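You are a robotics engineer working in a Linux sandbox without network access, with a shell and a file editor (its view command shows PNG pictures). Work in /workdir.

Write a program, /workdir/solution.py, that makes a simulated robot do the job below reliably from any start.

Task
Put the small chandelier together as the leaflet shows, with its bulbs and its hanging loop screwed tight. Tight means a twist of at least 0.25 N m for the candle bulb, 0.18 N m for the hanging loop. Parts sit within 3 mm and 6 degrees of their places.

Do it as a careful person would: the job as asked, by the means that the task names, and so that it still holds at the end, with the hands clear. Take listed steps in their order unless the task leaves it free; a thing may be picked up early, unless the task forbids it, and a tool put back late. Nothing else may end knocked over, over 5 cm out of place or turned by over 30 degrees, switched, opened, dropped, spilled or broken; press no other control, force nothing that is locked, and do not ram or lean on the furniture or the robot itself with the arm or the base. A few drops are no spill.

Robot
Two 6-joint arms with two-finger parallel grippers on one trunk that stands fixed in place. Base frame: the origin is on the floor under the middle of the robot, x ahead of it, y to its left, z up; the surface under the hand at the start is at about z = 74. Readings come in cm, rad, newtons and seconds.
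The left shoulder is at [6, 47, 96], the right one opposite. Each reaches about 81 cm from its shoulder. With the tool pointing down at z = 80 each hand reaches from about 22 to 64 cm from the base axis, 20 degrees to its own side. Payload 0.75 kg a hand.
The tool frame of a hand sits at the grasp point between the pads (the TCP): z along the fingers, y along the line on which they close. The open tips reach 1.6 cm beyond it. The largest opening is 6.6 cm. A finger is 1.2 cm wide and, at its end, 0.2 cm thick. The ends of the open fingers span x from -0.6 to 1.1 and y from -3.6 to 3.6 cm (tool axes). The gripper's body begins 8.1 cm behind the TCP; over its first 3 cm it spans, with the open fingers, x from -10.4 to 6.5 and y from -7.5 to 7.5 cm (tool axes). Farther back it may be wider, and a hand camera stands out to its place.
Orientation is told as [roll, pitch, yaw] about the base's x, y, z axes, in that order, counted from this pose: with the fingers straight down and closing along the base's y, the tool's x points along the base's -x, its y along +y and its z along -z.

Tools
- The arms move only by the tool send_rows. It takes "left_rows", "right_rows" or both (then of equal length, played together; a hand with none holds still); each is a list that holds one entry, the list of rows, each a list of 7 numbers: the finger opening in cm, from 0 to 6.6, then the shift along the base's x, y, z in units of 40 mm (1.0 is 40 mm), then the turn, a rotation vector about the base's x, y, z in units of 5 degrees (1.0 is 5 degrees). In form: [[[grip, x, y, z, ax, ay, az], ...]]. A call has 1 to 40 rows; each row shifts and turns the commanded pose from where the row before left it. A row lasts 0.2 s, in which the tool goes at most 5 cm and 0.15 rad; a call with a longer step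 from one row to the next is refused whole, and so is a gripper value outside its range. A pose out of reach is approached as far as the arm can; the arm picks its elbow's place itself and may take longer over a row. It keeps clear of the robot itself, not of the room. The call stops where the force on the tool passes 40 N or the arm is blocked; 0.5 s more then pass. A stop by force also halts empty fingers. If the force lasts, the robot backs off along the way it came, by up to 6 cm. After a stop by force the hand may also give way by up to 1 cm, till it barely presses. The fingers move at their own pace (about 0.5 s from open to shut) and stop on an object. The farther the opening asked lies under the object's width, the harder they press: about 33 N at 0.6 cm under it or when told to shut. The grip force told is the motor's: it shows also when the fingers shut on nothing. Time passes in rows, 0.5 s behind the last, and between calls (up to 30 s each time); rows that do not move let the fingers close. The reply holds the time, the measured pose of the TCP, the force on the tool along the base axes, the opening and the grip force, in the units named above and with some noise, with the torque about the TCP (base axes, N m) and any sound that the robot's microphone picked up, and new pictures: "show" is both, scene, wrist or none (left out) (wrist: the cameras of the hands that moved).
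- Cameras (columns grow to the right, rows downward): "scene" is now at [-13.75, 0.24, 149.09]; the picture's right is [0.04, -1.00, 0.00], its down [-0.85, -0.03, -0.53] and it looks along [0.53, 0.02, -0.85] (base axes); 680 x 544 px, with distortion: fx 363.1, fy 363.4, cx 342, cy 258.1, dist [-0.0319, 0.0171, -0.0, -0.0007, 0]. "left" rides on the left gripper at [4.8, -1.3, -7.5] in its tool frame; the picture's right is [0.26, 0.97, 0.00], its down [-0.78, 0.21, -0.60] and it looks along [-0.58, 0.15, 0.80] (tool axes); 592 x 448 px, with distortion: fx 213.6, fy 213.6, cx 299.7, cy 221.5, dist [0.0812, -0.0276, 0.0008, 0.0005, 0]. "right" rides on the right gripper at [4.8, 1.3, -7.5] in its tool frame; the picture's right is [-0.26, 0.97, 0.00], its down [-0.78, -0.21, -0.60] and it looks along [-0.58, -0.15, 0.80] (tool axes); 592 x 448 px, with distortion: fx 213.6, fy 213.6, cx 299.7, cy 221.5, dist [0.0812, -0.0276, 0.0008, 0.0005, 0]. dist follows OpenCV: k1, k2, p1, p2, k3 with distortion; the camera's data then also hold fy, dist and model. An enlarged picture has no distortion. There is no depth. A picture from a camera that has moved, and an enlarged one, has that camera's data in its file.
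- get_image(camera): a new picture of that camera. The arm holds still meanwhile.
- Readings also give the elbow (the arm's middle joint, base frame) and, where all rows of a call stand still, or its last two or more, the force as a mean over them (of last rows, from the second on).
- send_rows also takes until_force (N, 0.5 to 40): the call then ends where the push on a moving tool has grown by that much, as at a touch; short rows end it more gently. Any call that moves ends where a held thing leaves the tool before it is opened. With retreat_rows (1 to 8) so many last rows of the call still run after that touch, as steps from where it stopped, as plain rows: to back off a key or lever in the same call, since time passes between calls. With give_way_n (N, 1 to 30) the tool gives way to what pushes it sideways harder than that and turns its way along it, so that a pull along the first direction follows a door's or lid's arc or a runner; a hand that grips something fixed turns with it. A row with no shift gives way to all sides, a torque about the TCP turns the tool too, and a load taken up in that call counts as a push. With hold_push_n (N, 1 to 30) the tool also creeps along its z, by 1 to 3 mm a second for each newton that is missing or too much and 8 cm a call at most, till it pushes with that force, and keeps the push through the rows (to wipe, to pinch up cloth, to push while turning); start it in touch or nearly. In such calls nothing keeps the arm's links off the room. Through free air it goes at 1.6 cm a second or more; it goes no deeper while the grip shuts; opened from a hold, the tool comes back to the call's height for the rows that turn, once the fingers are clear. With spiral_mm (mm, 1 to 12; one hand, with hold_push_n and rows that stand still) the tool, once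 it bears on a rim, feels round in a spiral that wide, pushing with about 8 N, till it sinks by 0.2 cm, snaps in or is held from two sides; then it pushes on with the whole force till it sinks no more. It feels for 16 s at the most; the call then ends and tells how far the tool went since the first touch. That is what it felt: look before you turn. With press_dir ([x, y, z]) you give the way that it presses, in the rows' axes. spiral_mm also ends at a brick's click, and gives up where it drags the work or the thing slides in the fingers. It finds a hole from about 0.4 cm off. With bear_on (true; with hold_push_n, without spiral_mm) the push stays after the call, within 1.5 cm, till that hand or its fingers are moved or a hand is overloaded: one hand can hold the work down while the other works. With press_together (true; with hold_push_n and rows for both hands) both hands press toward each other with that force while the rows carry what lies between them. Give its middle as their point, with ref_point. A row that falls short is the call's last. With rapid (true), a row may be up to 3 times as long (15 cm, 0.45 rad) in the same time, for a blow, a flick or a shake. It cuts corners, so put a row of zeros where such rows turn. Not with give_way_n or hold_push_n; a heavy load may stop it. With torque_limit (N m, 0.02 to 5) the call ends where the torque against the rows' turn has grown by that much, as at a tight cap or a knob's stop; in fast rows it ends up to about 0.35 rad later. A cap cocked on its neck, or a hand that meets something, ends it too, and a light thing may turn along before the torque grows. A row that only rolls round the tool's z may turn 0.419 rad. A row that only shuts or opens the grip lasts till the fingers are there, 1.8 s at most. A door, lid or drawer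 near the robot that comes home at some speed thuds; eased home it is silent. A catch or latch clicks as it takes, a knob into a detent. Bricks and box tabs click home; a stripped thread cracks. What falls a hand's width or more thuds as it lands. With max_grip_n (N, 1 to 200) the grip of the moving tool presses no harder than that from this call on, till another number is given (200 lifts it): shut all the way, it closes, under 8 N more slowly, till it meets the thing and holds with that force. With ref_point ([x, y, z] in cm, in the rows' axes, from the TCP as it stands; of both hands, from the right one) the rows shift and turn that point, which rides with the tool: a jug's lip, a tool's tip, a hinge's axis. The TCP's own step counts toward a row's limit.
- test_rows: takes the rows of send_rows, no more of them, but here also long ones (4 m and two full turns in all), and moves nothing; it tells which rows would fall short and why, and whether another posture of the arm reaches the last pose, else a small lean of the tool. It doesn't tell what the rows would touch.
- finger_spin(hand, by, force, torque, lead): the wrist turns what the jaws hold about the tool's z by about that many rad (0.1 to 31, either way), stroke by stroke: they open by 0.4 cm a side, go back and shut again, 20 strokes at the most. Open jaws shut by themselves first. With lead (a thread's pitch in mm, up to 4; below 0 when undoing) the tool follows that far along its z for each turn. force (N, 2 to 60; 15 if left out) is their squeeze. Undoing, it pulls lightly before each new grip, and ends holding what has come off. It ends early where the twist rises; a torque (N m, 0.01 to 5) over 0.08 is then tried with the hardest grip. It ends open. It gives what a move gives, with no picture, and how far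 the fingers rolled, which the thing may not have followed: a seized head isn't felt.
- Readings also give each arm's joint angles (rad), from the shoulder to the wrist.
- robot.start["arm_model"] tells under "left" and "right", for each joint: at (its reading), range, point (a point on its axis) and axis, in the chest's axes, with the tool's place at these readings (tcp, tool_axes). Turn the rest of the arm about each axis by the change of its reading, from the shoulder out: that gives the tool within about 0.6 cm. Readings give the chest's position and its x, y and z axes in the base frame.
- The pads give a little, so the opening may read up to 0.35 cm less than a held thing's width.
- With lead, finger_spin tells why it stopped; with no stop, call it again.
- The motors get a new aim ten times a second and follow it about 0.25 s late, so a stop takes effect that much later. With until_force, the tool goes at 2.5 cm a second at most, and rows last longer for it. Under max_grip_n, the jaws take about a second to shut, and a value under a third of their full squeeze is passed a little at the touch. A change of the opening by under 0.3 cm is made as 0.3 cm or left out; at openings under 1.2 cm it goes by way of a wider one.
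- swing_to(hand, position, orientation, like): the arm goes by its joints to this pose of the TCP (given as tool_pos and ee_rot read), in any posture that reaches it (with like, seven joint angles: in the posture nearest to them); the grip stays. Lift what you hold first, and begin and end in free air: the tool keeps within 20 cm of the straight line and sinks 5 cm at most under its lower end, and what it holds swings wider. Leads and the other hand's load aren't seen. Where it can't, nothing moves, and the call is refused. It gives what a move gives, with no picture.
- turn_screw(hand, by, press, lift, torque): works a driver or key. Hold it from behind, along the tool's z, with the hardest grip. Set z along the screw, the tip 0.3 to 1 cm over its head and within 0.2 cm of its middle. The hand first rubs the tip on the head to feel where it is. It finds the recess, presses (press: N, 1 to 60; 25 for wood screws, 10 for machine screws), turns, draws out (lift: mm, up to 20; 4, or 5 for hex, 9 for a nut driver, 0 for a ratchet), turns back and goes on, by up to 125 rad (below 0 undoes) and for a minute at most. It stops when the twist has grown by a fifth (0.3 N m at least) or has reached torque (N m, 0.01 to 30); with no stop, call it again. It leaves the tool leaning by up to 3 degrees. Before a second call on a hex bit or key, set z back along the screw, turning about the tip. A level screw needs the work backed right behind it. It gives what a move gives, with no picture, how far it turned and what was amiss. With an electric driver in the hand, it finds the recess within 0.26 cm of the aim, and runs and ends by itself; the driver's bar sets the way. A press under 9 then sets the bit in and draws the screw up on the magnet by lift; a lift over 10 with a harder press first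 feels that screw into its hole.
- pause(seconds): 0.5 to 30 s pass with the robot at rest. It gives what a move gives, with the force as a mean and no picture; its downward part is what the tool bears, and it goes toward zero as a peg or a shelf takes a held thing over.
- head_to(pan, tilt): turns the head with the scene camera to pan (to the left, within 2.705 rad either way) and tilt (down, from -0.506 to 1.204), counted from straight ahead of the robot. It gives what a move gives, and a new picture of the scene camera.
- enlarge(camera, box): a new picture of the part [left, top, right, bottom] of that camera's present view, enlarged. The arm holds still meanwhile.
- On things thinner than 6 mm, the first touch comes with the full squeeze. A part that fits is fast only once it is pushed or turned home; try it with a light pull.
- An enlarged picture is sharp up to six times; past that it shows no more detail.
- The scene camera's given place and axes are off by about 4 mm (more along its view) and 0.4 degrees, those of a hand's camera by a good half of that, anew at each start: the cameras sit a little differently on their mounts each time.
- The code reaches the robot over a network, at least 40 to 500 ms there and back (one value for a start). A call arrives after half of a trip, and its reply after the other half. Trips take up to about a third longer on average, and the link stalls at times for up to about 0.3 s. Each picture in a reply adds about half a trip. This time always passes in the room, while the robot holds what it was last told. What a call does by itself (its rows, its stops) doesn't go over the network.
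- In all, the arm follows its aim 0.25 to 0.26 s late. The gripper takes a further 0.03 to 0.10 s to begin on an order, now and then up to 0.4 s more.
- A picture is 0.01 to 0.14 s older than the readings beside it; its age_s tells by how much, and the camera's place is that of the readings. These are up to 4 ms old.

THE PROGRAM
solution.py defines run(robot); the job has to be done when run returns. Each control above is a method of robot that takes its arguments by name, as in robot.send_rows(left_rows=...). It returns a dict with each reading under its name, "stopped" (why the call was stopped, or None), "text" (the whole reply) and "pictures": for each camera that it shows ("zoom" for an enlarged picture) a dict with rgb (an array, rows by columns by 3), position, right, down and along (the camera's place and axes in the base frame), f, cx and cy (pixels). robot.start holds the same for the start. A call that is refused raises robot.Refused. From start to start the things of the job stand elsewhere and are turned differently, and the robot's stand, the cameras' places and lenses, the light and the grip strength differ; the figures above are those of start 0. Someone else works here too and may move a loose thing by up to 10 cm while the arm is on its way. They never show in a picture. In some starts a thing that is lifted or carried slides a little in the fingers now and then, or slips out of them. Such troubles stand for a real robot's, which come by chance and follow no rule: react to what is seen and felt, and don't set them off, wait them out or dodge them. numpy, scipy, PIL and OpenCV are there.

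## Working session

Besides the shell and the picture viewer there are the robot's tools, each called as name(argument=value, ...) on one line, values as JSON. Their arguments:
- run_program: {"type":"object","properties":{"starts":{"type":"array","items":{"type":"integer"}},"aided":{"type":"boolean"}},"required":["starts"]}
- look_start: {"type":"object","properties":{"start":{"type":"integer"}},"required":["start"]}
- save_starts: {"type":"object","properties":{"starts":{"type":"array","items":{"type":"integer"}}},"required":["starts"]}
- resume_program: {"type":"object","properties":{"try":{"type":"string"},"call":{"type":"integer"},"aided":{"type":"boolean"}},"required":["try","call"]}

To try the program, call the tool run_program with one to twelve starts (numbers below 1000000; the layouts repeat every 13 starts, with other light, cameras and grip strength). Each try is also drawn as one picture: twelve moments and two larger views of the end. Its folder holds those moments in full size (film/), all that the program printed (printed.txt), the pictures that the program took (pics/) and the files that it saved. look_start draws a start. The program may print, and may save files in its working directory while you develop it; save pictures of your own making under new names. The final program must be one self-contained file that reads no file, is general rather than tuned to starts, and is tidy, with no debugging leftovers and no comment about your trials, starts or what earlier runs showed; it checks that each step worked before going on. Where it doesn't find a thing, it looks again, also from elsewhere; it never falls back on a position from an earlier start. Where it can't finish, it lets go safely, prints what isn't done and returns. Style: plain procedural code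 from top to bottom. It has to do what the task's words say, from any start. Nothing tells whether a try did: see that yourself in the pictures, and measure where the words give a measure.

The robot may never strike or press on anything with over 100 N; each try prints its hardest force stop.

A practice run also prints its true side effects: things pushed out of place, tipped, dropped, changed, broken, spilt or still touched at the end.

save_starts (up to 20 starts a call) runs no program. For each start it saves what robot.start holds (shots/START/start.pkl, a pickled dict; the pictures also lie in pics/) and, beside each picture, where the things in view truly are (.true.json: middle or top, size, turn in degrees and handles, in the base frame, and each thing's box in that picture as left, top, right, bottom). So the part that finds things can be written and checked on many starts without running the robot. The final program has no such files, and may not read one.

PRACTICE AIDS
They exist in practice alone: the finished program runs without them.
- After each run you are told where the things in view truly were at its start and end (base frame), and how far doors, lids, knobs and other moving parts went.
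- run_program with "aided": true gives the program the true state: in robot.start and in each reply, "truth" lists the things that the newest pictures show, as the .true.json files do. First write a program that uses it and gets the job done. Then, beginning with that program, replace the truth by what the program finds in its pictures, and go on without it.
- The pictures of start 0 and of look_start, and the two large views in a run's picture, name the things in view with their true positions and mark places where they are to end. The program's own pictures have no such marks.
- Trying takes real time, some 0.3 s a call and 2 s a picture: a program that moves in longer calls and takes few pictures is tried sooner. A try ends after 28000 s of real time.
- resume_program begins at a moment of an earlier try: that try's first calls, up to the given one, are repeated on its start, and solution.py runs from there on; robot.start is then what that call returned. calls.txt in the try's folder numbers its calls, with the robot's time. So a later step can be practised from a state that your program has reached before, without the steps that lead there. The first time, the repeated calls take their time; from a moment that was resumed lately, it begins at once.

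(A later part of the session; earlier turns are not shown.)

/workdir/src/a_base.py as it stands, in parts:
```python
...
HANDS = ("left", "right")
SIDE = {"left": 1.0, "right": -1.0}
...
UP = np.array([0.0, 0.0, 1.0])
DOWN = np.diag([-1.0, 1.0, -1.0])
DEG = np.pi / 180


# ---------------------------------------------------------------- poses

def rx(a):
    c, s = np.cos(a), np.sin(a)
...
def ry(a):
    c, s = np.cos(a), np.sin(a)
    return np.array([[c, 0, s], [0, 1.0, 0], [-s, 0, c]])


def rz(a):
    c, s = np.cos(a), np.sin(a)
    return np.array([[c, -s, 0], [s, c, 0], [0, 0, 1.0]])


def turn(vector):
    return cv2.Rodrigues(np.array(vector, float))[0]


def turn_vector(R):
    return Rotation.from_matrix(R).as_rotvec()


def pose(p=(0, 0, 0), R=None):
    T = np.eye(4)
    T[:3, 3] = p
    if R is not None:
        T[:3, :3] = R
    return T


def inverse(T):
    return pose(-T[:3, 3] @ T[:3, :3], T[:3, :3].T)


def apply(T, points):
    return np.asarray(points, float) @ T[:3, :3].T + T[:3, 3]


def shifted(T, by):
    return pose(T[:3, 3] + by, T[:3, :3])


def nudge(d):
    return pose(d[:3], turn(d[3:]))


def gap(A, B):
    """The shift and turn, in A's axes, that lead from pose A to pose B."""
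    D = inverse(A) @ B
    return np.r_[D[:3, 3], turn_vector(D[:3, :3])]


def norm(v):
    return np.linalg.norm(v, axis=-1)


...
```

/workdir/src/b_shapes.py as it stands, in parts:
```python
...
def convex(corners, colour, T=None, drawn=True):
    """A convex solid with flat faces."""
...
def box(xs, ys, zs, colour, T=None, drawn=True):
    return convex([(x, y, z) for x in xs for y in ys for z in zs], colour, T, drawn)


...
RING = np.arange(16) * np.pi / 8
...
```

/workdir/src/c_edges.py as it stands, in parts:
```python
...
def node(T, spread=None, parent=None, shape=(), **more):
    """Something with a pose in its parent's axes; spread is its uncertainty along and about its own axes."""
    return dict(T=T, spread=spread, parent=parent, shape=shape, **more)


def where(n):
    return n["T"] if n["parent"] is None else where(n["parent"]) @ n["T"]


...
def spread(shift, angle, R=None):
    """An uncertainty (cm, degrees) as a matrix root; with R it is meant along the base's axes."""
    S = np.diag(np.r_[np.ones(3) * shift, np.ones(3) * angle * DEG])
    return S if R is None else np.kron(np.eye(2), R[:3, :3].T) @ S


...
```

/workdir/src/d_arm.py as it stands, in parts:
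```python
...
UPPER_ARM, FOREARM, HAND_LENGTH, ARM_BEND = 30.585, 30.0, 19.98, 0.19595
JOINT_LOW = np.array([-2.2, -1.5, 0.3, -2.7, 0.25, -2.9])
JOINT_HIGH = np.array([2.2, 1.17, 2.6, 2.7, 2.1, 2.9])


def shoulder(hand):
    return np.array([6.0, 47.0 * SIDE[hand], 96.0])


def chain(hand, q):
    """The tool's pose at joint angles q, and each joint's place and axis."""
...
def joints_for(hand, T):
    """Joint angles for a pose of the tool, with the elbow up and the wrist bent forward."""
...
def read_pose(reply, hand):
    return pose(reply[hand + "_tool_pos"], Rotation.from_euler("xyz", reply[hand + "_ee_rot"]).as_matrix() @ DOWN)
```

View /workdir/tmp/a.png

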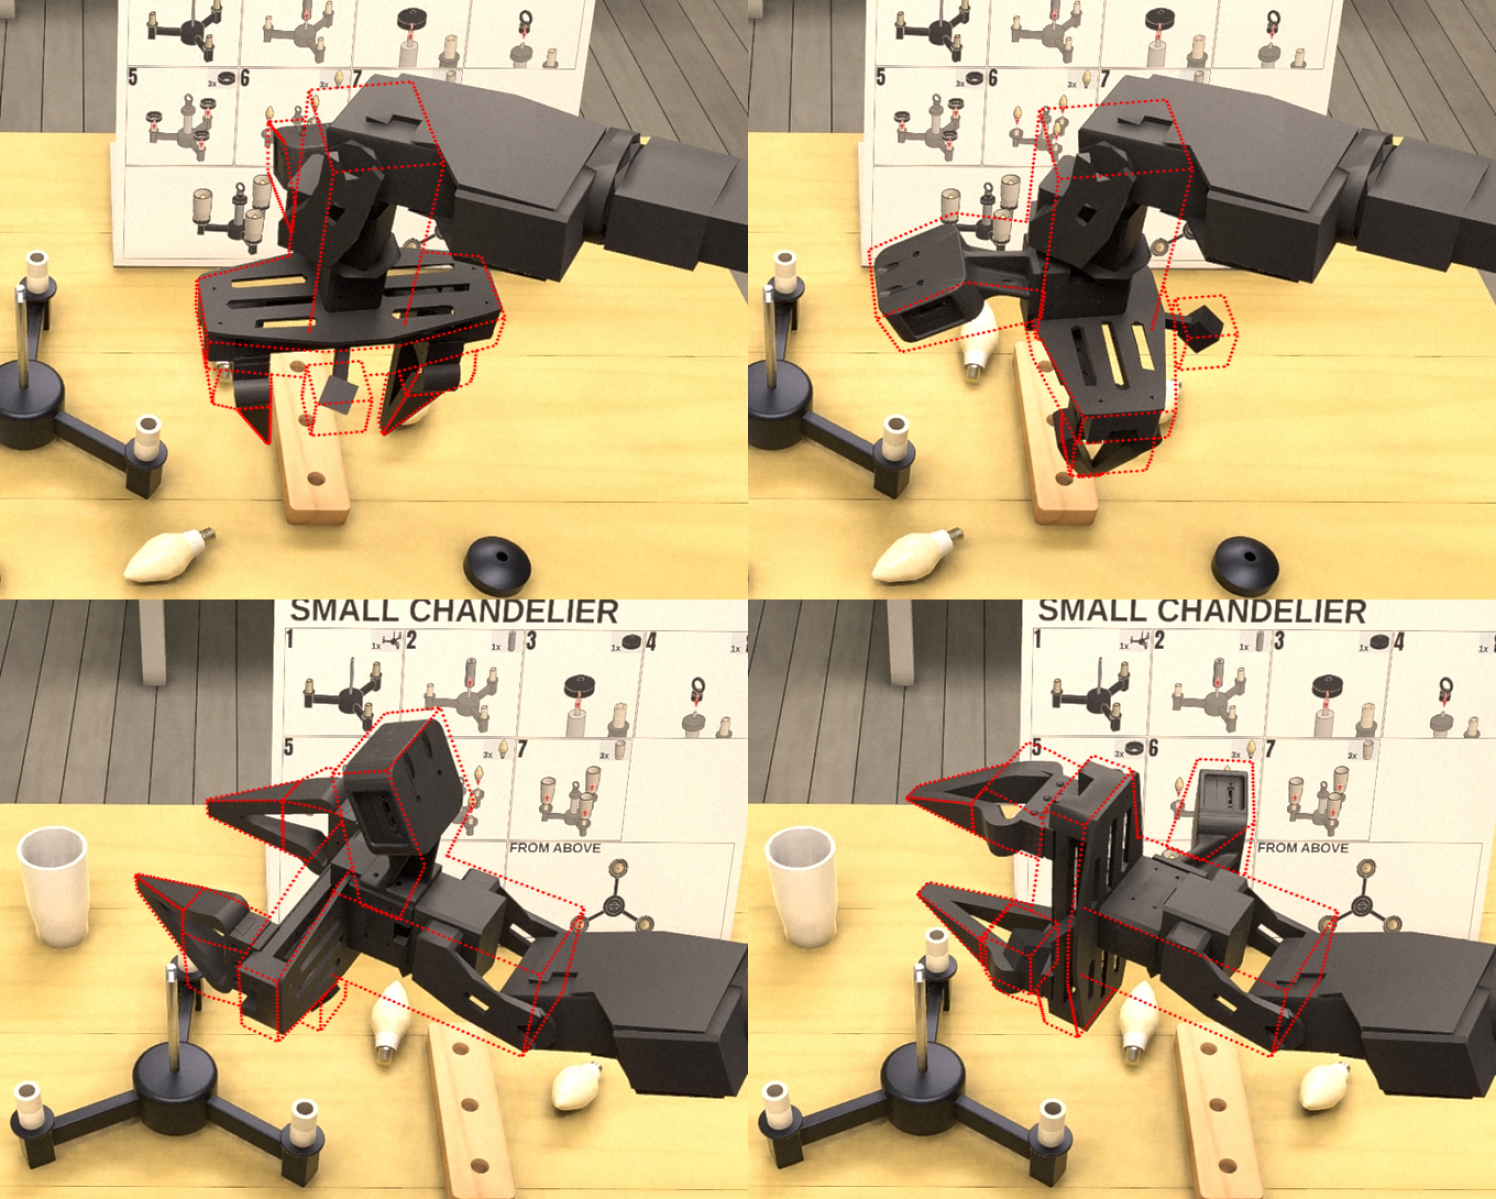

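```bash
cd /workdir && cat >> src/b_shapes.py <<'E'

OPEN = 6.6
FINGER_TIP = ([(x, y, 1.6) for x in (-.17, .824) for y in (0, .165)]
              + [(x, y, -3) for x in (-1.79, 1.73) for y in (.45, 2.22)])
FINGER_ROOT = [(x, y, z) for y, z, xs in ((.36, -2.2, (-1.55, 1.62)), (1.95, -2.2, (-1.55, 1.62)), (3.8, -3.6, (-2, 1.9)),
                                          (3.8, -8, (-2.1, 2.1)), (.9, -8, (-2.1, 2.1)), (.55, -4.8, (-2.1, 2.15))) for x in xs]
FINGERS = {side: [convex(np.array(FINGER_TIP) * [1, side, 1], "black"),
                  convex(np.array(FINGER_ROOT) * [1, side, 1], "black", drawn=False)] for side in (1, -1)}
PALM = [convex([(x * a, y * b, z) for x, y in ((3.5, 1.8), (2.2, 7.5)) for a in (1, -1) for b in (1, -1)
                for z in (-8, -10.2)], "black", drawn=False),
        convex([(x, y, z) for x, z in ((-10.2, -9.4), (-6, -11.3), (-11.4, -11.9), (-7.3, -14), (-3, -13), (-3, -11))
                for y in (-2.4, 2.4)], "black", drawn=False),
        convex([(3.7 * np.cos(a), 3.7 * np.sin(a), z) for a in RING[::2] for z in (-10, -22)], "black", drawn=False)]
LENS = {hand: box((4, 6.5), (-.2 * SIDE[hand], -2.7 * SIDE[hand]), (-9.2, -6.8), "black", drawn=False) for hand in HANDS}
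FOREARM_SHAPE = box((-3, 3), (-5.5, 5.5), (-2, 30), "black", drawn=False)
E
cat >> src/d_arm.py <<'E'


def corrected_base(hand, error):
    return pose(shoulder(hand)) @ nudge(error[6:12]) @ pose(-shoulder(hand))


def pose_at(arm, q):
    """Where the tool truly is when the joints read q."""
    T = corrected_base(arm["hand"], arm["error"]) @ chain(arm["hand"], q + arm["error"][:6])[0]
    return pose(T[:3, 3] + arm["drift"][:3], turn(arm["drift"][3:]) @ T[:3, :3])


def joints_to(arm, T):
    """The joint readings that truly put the tool at T."""
    T = pose(T[:3, 3] - arm["drift"][:3], turn(-arm["drift"][3:]) @ T[:3, :3])
    return joints_for(arm["hand"], inverse(corrected_base(arm["hand"], arm["error"])) @ T) - arm["error"][:6]


def within_range(q, spare=0.0):
    return bool(np.all(q >= JOINT_LOW + spare) and np.all(q <= JOINT_HIGH - spare))


def arm_shape(hand, q, width):
    fingers = [dict(s, T=pose((0, side * width / 2, 0))) for side in (1, -1) for s in FINGERS[side]]
    elbow = pose((0, 0, -HAND_LENGTH), rz(-q[5]) @ ry(-q[4])) @ pose((0, 0, -FOREARM))
    return fingers + PALM + [LENS[hand], dict(FOREARM_SHAPE, T=elbow)]


def lag_band(arm, q):
    """How far the joints' aim must lie from q while they turn down and while they turn up."""
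    T, places, axes = chain(arm["hand"], q)
    masses = np.array([(places[1] + places[2]) / 2, (places[2] + places[3]) / 2, apply(T, [-1, 0, -11])])
    load = np.array([np.cross(masses[k:] - places[j], -UP) @ axes[j] @ LINK_WEIGHTS[k:]
                     for j, k in enumerate((0, 0, 1, 2, 2, 2))])
    return -SAG * load + np.outer([-1, 1], FRICTION + LOAD_FRICTION * np.abs(load)) + arm["lag"]


def note(reply):
    """Take over the readings of a reply."""
    for hand, arm in ARM.items():
        if hand + "_tool_pos" in reply:
            arm["q"], arm["width"] = joints_for(hand, read_pose(reply, hand)), reply[hand + "_grip_width"]
            arm["T"], arm["shape"] = pose_at(arm, arm["q"]), arm_shape(hand, arm["q"], arm["width"])
            arm["torque"] = np.array(reply[hand + "_wrist_torque"])
    return reply


def call(control, **arguments):
    return note(getattr(STATE["robot"], control)(**arguments))


def send(arm, aims, **options):
    """Play rows that lead the arm's aim through the given poses."""
    rows, at = [], arm["aim"]
    for T in aims:
        shift, rotation = T[:3, 3] - at[:3, 3], turn_vector(T[:3, :3] @ at[:3, :3].T)
        parts = int(max(norm(shift) / 4.9, norm(rotation) / 0.148)) + 1
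        rows += [np.r_[arm["grip"], shift / 4 / parts, rotation / (5 * DEG) / parts].tolist()] * parts
        at = T
    for first in range(0, len(rows), 40):
        reply = call("send_rows", **{arm["hand"] + "_rows": [rows[first:first + 40]]}, **options)
        if reply["stopped"]:
            at = chain(arm["hand"], arm["q"] + lag_band(arm, arm["q"]).mean(0))[0]
            break
    arm["aim"] = at
    return reply


def drive(arm, way, pace=3.5, free=True, **options):
    """Move through joint angles at up to pace cm a row, aiming ahead by what sag and friction take."""
    hand = arm["hand"]
    way = np.array([arm["q"], *way])
    fine = np.vstack([way[:1]] + [np.linspace(a, b, 7)[1:] for a, b in zip(way, way[1:])])
    poses = [chain(hand, q)[0] for q in fine]
    steps = np.array([gap(A, B) for A, B in zip(poses, poses[1:])])
    clock = np.r_[0, np.cumsum(np.maximum(norm(steps[:, :3]) / pace, norm(steps[:, 3:]) / 0.135) + 1e-9)]
    easing = [0.2, 0.7] if clock[-1] > 2 and pace > 1 else []
    first = max(easing, default=0)
    middle = np.linspace(first, clock[-1] - first, int(np.ceil(clock[-1] - 2 * first)) + 1)[1:]
    ticks = np.r_[easing, middle, [clock[-1] - 0.2, clock[-1]] if easing else []]
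    lag, last, aims = joints_for(hand, arm["aim"]) - arm["q"], arm["q"], []
    for q in np.array([np.interp(ticks, clock, joint) for joint in fine.T]).T:
        band, turning = lag_band(arm, q), np.abs(q - last) > 0.0004
        lag = np.where(turning, np.where(q > last, band[1], band[0]), lag)
        last = np.where(turning, q, last)
        aims.append(chain(hand, q + lag)[0])
    reply = send(arm, aims, **options)
    if free and not reply["stopped"]:
        rising = lag > band.mean(0)
        learnt = np.clip(way[-1] - arm["q"], -0.02, 0.02) * np.where([~rising, rising], 0.6, 0.3)
        arm["lag"] = np.clip(arm["lag"] + learnt, -0.06, 0.06)
    return reply


def swing(arm, T):
    call("swing_to", hand=arm["hand"], position=T[:3, 3].tolist(),
         orientation=Rotation.from_matrix(T[:3, :3] @ DOWN).as_euler("xyz").tolist())
    arm["aim"] = T


def camera_pose(picture):
    u, _, v = np.linalg.svd(np.array([picture["right"], picture["down"], picture["along"]], float).T)
    return pose(picture["position"], u @ v)


def wake(robot):
    """Set up the state from the start's readings and take the arms out of the head camera's view."""
    STATE.clear()
    THINGS.clear()
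    STATE["robot"] = robot
    for hand in HANDS:
        picture, T = robot.start["pictures"][hand], read_pose(robot.start, hand)
        arm = ARM[hand] = node(T, spread(0.7, 3), hand=hand, aim=T, grip=OPEN, error=np.zeros(18), drift=np.zeros(6),
                               lag=np.zeros((2, 6)), sightings=[], mount=inverse(T) @ camera_pose(picture))
        arm["eye"] = node(arm["mount"], spread([0.25, 0.25, 0.4], 0.3), arm, name=hand, lens=picture)
    note(robot.start)
    for hand, arm in ARM.items():
        swing(arm, pose((28, 46 * SIDE[hand], 102), DOWN))
    picture = call("head_to", pan=0.0, tilt=0.9)["pictures"]["scene"]
    STATE["head"] = node(camera_pose(picture), spread([0.4, 0.4, 0.7], 0.5), name="scene", lens=picture)
E
python3 - <<'E'
s=open('/workdir/src/d_arm.py').read()
s=s.replace("2.7, 2.1, 2.9])\n","""2.7, 2.1, 2.9])
LINK_WEIGHTS = np.array([0.088, 0.069, 0.074])
SAG = np.array([0, 3, 3, 9, 8, 0]) / 1000
FRICTION = np.array([2.7, 2, 4, 2.7, 3.3, 3.5]) / 1000
LOAD_FRICTION = np.array([0, 1.9, 1.3, 0, 0, 0]) / 1000
""")
open('/workdir/src/d_arm.py','w').write(s)
s=open('/workdir/src/a_base.py').read()
s=s.replace("DEG = np.pi / 180\n","DEG = np.pi / 180\n\nSTATE = {}\nARM = {}\nTHINGS = []\n")
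open('/workdir/src/a_base.py','w').write(s)
E
cat > tools/logcall.py <<'E'
import pickle
LOG=[]
_call=call
def call(control,**k):
    r=_call(control,**k)
    LOG.append((control,k,{a:(b if a!='pictures' else {c:{x:y for x,y in p.items() if x!='rgb'} for c,p in b.items()}) for a,b in r.items()}))
    if r.get('stopped'): print('STOPPED',len(LOG),control,r['stopped'])
    return r
def dump():
    s=STATE['robot'].start
    pickle.dump(([('start',{},{a:b for a,b in s.items() if a!='pictures'})]+LOG),open('log.pkl','wb'))
np.set_printoptions(precision=2,suppress=True,linewidth=200)
E
cat > tmp/exp.py <<'E'
def run(robot):
    wake(robot)
    L=STATE['head']['lens']; f=L['f']
    for x in (-.5,0.03,.56):
        b=np.array([L['cx']+f*(x-.36),L['cy']-f*.29,L['cx']+f*(x+.36),L['cy']+f*.286]); b[[0,2]]+=max(0,-b[0])-max(0,b[2]-680)
        call('enlarge',camera='scene',box=b.tolist())
    for h,arm in ARM.items():
        m=np.array([-SIDE[h],1,1,-SIDE[h],1,-SIDE[h]])
        for q in ([.45,-.05,1.85,0,1.3,-.5],[.8,.1,1.65,.5,.95,.7],[.85,.6,.85,-.1,1.55,1.9],[.6,.6,.8,-.35,1.35,-1.3]):
            drive(arm,[q*m],show='wrist')
        call('enlarge',camera=h,box=[150,110,450,337])
        if TEST:
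          for r,z,tilt,az,roll in ((55,97,0,55,0),(50,97,0,50,90),(60,100,35,45,0),(45,96,0,40,-60)):
            a=-SIDE[h]*az*DEG; T=pose(np.r_[shoulder(h)[:2]+r*np.array([np.cos(a),np.sin(a)]),z],rz(a)@ry(np.pi-tilt*DEG)@rz(roll*DEG))
            drive(arm,[joints_to(arm,T),joints_to(arm,shifted(T,-2*UP))]); E=[]
            z-=2; rng=np.random.default_rng(0); p=T[:3,3].copy(); p[2]=z
            E.append((arm['T'][:3,3]-p)@rz(a))
            for i in range(9):
                p[2]-=.25
                if i%3==0: p[:2]+=rng.normal(size=2)*.15
                drive(arm,[joints_to(arm,pose(p,arm['T'][:3,:3]))],.3); E.append((arm['T'][:3,3]-p)@rz(a))
            print(h,r,tilt,' '.join('%d,%d,%d'%tuple(np.round(e*100)) for e in E),gap(T,arm['T'])[3:]/DEG)
        drive(arm,[joints_for(h,pose((28, 46 * SIDE[h], 102), DOWN))])
    dump()
E
(cat src/[a-d]_*.py tools/logcall.py tmp/exp.py; echo "TEST=1") > solution.py
```

```text
(no output)
```

run_program(starts=[104], aided=true)

```text
start 104: the program ran to its end; ended at 165 s after 98 calls; force stops 0; side effects: none; picture: runs/007_start104/film.png
truly, at the start (base frame, cm): chandelier frame middle [52.9, 3.6, 81.9], turned -94.0 degrees; shade cup middle [29.4, 21.8, 74.8], turned -3.0 degrees; opal shade middle [70.7, 14.9, 78.9], turned 119.0 degrees; shade cup middle [34.1, 8.0, 74.8], turned -136.0 degrees; opal shade middle [48.4, 25.4, 78.9], turned 138.0 degrees; shade cup middle [66.7, 31.7, 74.8], turned 109.0 degrees; opal shade middle [52.7, 44.1, 78.9], turned 80.0 degrees; stem sleeve middle [23.9, -20.4, 78.0], turned -145.0 degrees; stem collar middle [35.4, -32.6, 75.0], turned -40.0 degrees; candle bulb middle [57.9, -14.1, 75.6], turned -162.0 degrees; candle bulb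 middle [35.8, -7.6, 75.6], turned -158.0 degrees; candle bulb middle [51.2, -28.7, 75.6], turned -69.0 degrees; hanging loop middle [26.6, -2.1, 74.9], turned -6.0 degrees; bulb block middle [48.5, -19.5, 75.1], turned 0.0 degrees
truly, at the end (base frame, cm): chandelier frame middle [52.9, 3.6, 81.9], turned -94.0 degrees; shade cup middle [29.4, 21.8, 74.8], turned -3.0 degrees; opal shade middle [70.7, 14.9, 78.9], turned 119.0 degrees; shade cup middle [34.1, 8.0, 74.8], turned -136.0 degrees; opal shade middle [48.4, 25.4, 78.9], turned 138.0 degrees; shade cup middle [66.7, 31.7, 74.8], turned 109.0 degrees; opal shade middle [52.7, 44.1, 78.9], turned 80.0 degrees; stem sleeve middle [23.9, -20.4, 78.0], turned -145.0 degrees; stem collar middle [35.4, -32.6, 75.0], turned -40.0 degrees; candle bulb middle [57.9, -14.1, 75.6], turned -162.0 degrees; candle bulb middle [35.8, -7.6, 75.6], turned -158.0 degrees; candle bulb middle [51.2, -28.7, 75.6], turned -69.0 degrees; hanging loop middle [26.6, -2.1, 74.9], turned -6.0 degrees; bulb block middle [48.5, -19.5, 75.1], turned 0.0 degrees
left 55 0 2,-49,33 0,3,22 8,3,-3 -6,2,-11 1,5,15 -3,4,-11 -8,9,-46 17,10,40 -1,10,5 -13,-4,-22 [ 0.29 -0.11  0.23]
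left 50 0 2,-12,-8 -3,5,-4 3,6,18 -6,-1,-2 -5,-4,22 -2,0,0 -3,3,3 14,8,24 6,-10,7 1,-6,10 [-0.17  0.29 -0.03]
left 60 35 15,0,-24 6,-6,-30 -4,-8,1 -2,-1,-19 8,3,7 2,6,-2 -13,6,-15 -3,1,3 6,-6,21 2,18,6 [-0.16  0.28 -0.07]
left 45 0 -14,6,15 11,6,19 -8,-10,-23 -11,-2,-12 0,7,-4 2,11,3 -5,2,-5 -1,-6,-5 -1,-3,-6 0,4,12 [ 0.   -0.    0.18]
right 55 0 -19,13,57 -12,-5,-5 -1,-6,2 4,-5,10 -5,5,-11 -1,5,14 4,2,3 9,2,20 3,8,-20 -1,7,-1 [-0.11 -0.23 -0.  ]
right 50 0 -11,-16,-12 -10,-12,11 -2,-4,17 1,0,15 -7,-7,4 -8,-2,-19 5,4,-23 8,-5,3 -13,-2,10 2,10,5 [ 0.63 -0.28  0.28]
right 60 35 4,-2,31 -4,0,-1 1,-1,1 -4,0,-4 -5,3,-23 16,6,-9 12,2,8 -3,-8,3 -7,-8,1 -8,-7,2 [-0.23  0.22 -0.17]
right 45 0 -7,-20,2 -9,15,0 1,13,-5 5,7,4 5,1,-2 3,1,-4 -8,-1,1 2,7,1 1,6,4 0,-8,-3 [-0.06  0.29  0.19]
```

```bash
cd /workdir && ls -la . src tools tmp runs && wc -l src/*.py tools/*.py
```

```text
.:
total 72
drwxr-xr-x  9 agent agent  4096 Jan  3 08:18 .
drwxr-xr-x 22 root  root   4096 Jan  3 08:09 ..
drwxr-xr-x  2 agent agent  4096 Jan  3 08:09 pics
drwxr-xr-x 10 agent agent  4096 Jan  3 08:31 runs
drwxr-xr-x 15 agent agent  4096 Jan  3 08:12 shots
-rw-r--r--  1 agent agent 30239 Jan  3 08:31 solution.py
drwxr-xr-x  2 agent agent  4096 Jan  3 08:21 src
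drwxr-xr-x  3 agent agent  4096 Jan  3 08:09 start0
drwxr-xr-x  2 agent agent  4096 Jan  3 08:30 tmp
drwxr-xr-x  2 agent agent  4096 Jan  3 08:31 tools

runs:
total 40
drwxr-xr-x 10 agent agent 4096 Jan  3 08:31 .
drwxr-xr-x  9 agent agent 4096 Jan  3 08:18 ..
drwxr-xr-x  3 agent agent 4096 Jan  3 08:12 002_start1
drwxr-xr-x  4 agent agent 4096 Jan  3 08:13 003_start0
drwxr-xr-x  4 agent agent 4096 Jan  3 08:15 004_start0
drwxr-xr-x  4 agent agent 4096 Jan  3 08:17 005_start0
drwxr-xr-x  4 agent agent 4096 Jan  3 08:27 006_start0
drwxr-xr-x  4 agent agent 4096 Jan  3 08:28 006_start13
drwxr-xr-x  4 agent agent 4096 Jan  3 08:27 006_start26
drwxr-xr-x  4 agent agent 4096 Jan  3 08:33 007_start104

src:
total 48
drwxr-xr-x 2 agent agent  4096 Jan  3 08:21 .
drwxr-xr-x 9 agent agent  4096 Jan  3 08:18 ..
-rw-r--r-- 1 agent agent  1668 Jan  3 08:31 a_base.py
-rw-r--r-- 1 agent agent  4700 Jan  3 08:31 b_shapes.py
-rw-r--r-- 1 agent agent 14524 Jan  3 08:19 c_edges.py
-rw-r--r-- 1 agent agent  7381 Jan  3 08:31 d_arm.py
-rw-r--r-- 1 agent agent  1131 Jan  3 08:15 kin.py

tmp:
total 15520
drwxr-xr-x 2 agent agent    4096 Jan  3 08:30 .
drwxr-xr-x 9 agent agent    4096 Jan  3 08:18 ..
-rw-r--r-- 1 agent agent    2031 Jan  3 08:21 P.json
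-rw-r--r-- 1 agent agent    1263 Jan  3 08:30 X.pkl
-rw-r--r-- 1 agent agent 2365505 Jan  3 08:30 a.png
-rw-r--r-- 1 agent agent    1395 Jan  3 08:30 a.py
-rw-r--r-- 1 agent agent 4468718 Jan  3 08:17 b.png
-rw-r--r-- 1 agent agent    8358 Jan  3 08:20 ba.py
-rw-r--r-- 1 agent agent 2193672 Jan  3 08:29 cal.pkl
-rw-r--r-- 1 agent agent    1295 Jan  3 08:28 cal.py
-rw-r--r-- 1 agent agent    1448 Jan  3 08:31 exp.py
-rw-r--r-- 1 agent agent    3027 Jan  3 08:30 fing.py
-rw-r--r-- 1 agent agent 3128855 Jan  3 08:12 m1.png
-rw-r--r-- 1 agent agent 3679965 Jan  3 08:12 m2.png
-rw-r--r-- 1 agent agent    2464 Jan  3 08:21 things0.pkl

tools:
total 20
drwxr-xr-x 2 agent agent 4096 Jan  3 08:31 .
drwxr-xr-x 9 agent agent 4096 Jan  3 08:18 ..
-rw-r--r-- 1 agent agent 1076 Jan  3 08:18 dev.py
-rw-r--r-- 1 agent agent  511 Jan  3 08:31 logcall.py
-rw-r--r-- 1 agent agent  506 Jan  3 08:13 mont.py
   87 src/a_base.py
   75 src/b_shapes.py
  286 src/c_edges.py
  161 src/d_arm.py
   27 src/kin.py
   22 tools/dev.py
   12 tools/logcall.py
   11 tools/mont.py
  681 total
```

```bash
cd /workdir && cat src/a_base.py src/b_shapes.py
```

```text
import cv2
import numpy as np
from scipy.spatial import ConvexHull
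from scipy.spatial.transform import Rotation

TABLE = 74.0
HANDS = ("left", "right")
SIDE = {"left": 1.0, "right": -1.0}
OTHER = {"left": "right", "right": "left"}
UP = np.array([0.0, 0.0, 1.0])
DOWN = np.diag([-1.0, 1.0, -1.0])
DEG = np.pi / 180

STATE = {}
ARM = {}
THINGS = []


# ---------------------------------------------------------------- poses

def rx(a):
    c, s = np.cos(a), np.sin(a)
    return np.array([[1.0, 0, 0], [0, c, -s], [0, s, c]])


def ry(a):
    c, s = np.cos(a), np.sin(a)
    return np.array([[c, 0, s], [0, 1.0, 0], [-s, 0, c]])


def rz(a):
    c, s = np.cos(a), np.sin(a)
    return np.array([[c, -s, 0], [s, c, 0], [0, 0, 1.0]])


def turn(vector):
    return cv2.Rodrigues(np.array(vector, float))[0]


def turn_vector(R):
    return Rotation.from_matrix(R).as_rotvec()


def pose(p=(0, 0, 0), R=None):
    T = np.eye(4)
    T[:3, 3] = p
    if R is not None:
        T[:3, :3] = R
    return T


def inverse(T):
    return pose(-T[:3, 3] @ T[:3, :3], T[:3, :3].T)


def apply(T, points):
    return np.asarray(points, float) @ T[:3, :3].T + T[:3, 3]


def shifted(T, by):
    return pose(T[:3, 3] + by, T[:3, :3])


def nudge(d):
    return pose(d[:3], turn(d[3:]))


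def gap(A, B):
    """The shift and turn, in A's axes, that lead from pose A to pose B."""
    D = inverse(A) @ B
    return np.r_[D[:3, 3], turn_vector(D[:3, :3])]


def norm(v):
    return np.linalg.norm(v, axis=-1)


def unit(v):
    return v / np.maximum(norm(v), 1e-9)[..., None]


def wrap(a):
    return (a + np.pi) % (2 * np.pi) - np.pi


def heading(v):
    return np.arctan2(v[1], v[0])


# ---------------------------------------------------------------- shapes of the parts (cm)

def lathe(profile, colour, T=None, drawn=True):
    """A turned solid; its (radius, height) outline runs counterclockwise."""
    a = np.array(profile, float)
    b = np.roll(a, -1, 0)
    normal = unit(np.c_[b[:, 1] - a[:, 1], a[:, 0] - b[:, 0]])
    middle = np.array([0, 0, (a[:, 1].min() + a[:, 1].max()) / 2])
    return dict(a=a, b=b, normal=normal, T=pose() if T is None else T, colour=colour, drawn=drawn,
                middle=middle, radius=np.hypot(a[:, 0], a[:, 1] - middle[2]).max())


def convex(corners, colour, T=None, drawn=True):
    """A convex solid with flat faces."""
    corners = np.array(corners, float)
    hull = ConvexHull(corners)
    edges = []
    for i, neighbours in enumerate(hull.neighbors):
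        for j in neighbours[neighbours > i]:
            if hull.equations[i, :3] @ hull.equations[j, :3] < 0.9999:
                ends = np.intersect1d(hull.simplices[i], hull.simplices[j])
                edges.append([*corners[ends], hull.equations[i, :3], hull.equations[j, :3]])
    middle = (corners.min(0) + corners.max(0)) / 2
    return dict(planes=np.unique(hull.equations.round(6), axis=0), edges=np.array(edges), corners=corners,
                T=pose() if T is None else T, colour=colour, drawn=drawn,
                middle=middle, radius=norm(corners - middle).max())


def box(xs, ys, zs, colour, T=None, drawn=True):
    return convex([(x, y, z) for x in xs for y in ys for z in zs], colour, T, drawn)


def tube(inner, outer, low, high, colour, T=None, drawn=True):
    return lathe([(inner, low), (outer, low), (outer, high), (inner, high)], colour, T, drawn)


ARM_LENGTH, SEAT, SOCKET_TOP, ROD_TOP = 11.81, 4.5, 8.0, 15.8
ARMS = [pose(R=rz(k * 120 * DEG)) for k in range(3)]
SOCKETS = [A @ pose((ARM_LENGTH, 0, 0)) for A in ARMS]
RING = np.arange(16) * np.pi / 8
SHAPES = {
    "frame": [lathe([(0, 0), (2.95, 0), (3.21, .11), (3.32, .37), (3.32, 4.13), (3.21, 4.39), (2.95, SEAT), (0, SEAT)], "black"),
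              lathe([(0, 4.2), (.391, 4.2), (.391, 15.65), (.294, ROD_TOP), (0, ROD_TOP)], "metal")]
    + [box((2.8, ARM_LENGTH), (-.563, .563), (1.28, 3.27), "black", A) for A in ARMS]
    + [box((-1.03, 1.03), (-1.03, 1.03), (0, 4.35), "black", S) for S in SOCKETS]
    + [tube(0, 1.68, 4.25, SEAT, "black", S) for S in SOCKETS]
    + [tube(.624, .957, SEAT, SOCKET_TOP, "white", S) for S in SOCKETS],
    "sleeve": [tube(.44, 1.391, 0, 8, "metal")],
    "collar": [lathe([(.442, 0), (2.384, 0), (2.384, 1.19), (1.3, 1.8), (.442, 2)], "black")],
    "loop": [lathe([(.427, 0), (1.187, 0), (1.187, 1.7), (1.15, 1.78), (1.07, 1.82), (0, 1.82), (0, 1.4), (.427, 1.4)], "black"),
             lathe(np.c_[1.397 + .322 * np.cos(RING), .322 * np.sin(RING)], "black", pose((0, 0, 3.31), rx(np.pi / 2)))],
    "cup": [lathe([(1, 0), (2.78, 0), (2.78, 1.64), (2.584, 1.64), (2.584, .24), (1, .24)], "black")],
    "bulb": [lathe([(0, 0), (.4, 0), (.554, .2), (.554, 1.32), (0, 1.32)], "metal"),
             lathe([(0, 1.32), (.848, 1.32), (1.065, 2.54), (1.645, 3.7), (1.645, 4.97), (.907, 6.94), (.25, 7.88), (0, 8)], "white")],
    "shade": [lathe([(2.01, 0), (2.33, 0), (2.41, 1.65), (2.825, 4.07), (3.01, 9.8), (2.68, 9.8), (2.5, 4.07), (2.09, 1.65)], "white")],
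    "block": [box((-9, 9), (-2.39, 2.39), (0, 2.14), "wood")]
    + [tube(0, .69, 2, 2.141, "wood", pose((x, 0, 0))) for x in (-6, 0, 6)],
}

OPEN = 6.6
FINGER_TIP = ([(x, y, 1.6) for x in (-.17, .824) for y in (0, .165)]
              + [(x, y, -3) for x in (-1.79, 1.73) for y in (.45, 2.22)])
FINGER_ROOT = [(x, y, z) for y, z, xs in ((.36, -2.2, (-1.55, 1.62)), (1.95, -2.2, (-1.55, 1.62)), (3.8, -3.6, (-2, 1.9)),
                                          (3.8, -8, (-2.1, 2.1)), (.9, -8, (-2.1, 2.1)), (.55, -4.8, (-2.1, 2.15))) for x in xs]
FINGERS = {side: [convex(np.array(FINGER_TIP) * [1, side, 1], "black"),
                  convex(np.array(FINGER_ROOT) * [1, side, 1], "black", drawn=False)] for side in (1, -1)}
PALM = [convex([(x * a, y * b, z) for x, y in ((3.5, 1.8), (2.2, 7.5)) for a in (1, -1) for b in (1, -1)
                for z in (-8, -10.2)], "black", drawn=False),
        convex([(x, y, z) for x, z in ((-10.2, -9.4), (-6, -11.3), (-11.4, -11.9), (-7.3, -14), (-3, -13), (-3, -11))
                for y in (-2.4, 2.4)], "black", drawn=False),
        convex([(3.7 * np.cos(a), 3.7 * np.sin(a), z) for a in RING[::2] for z in (-10, -22)], "black", drawn=False)]
LENS = {hand: box((4, 6.5), (-.2 * SIDE[hand], -2.7 * SIDE[hand]), (-9.2, -6.8), "black", drawn=False) for hand in HANDS}
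FOREARM_SHAPE = box((-3, 3), (-5.5, 5.5), (-2, 30), "black", drawn=False)
```

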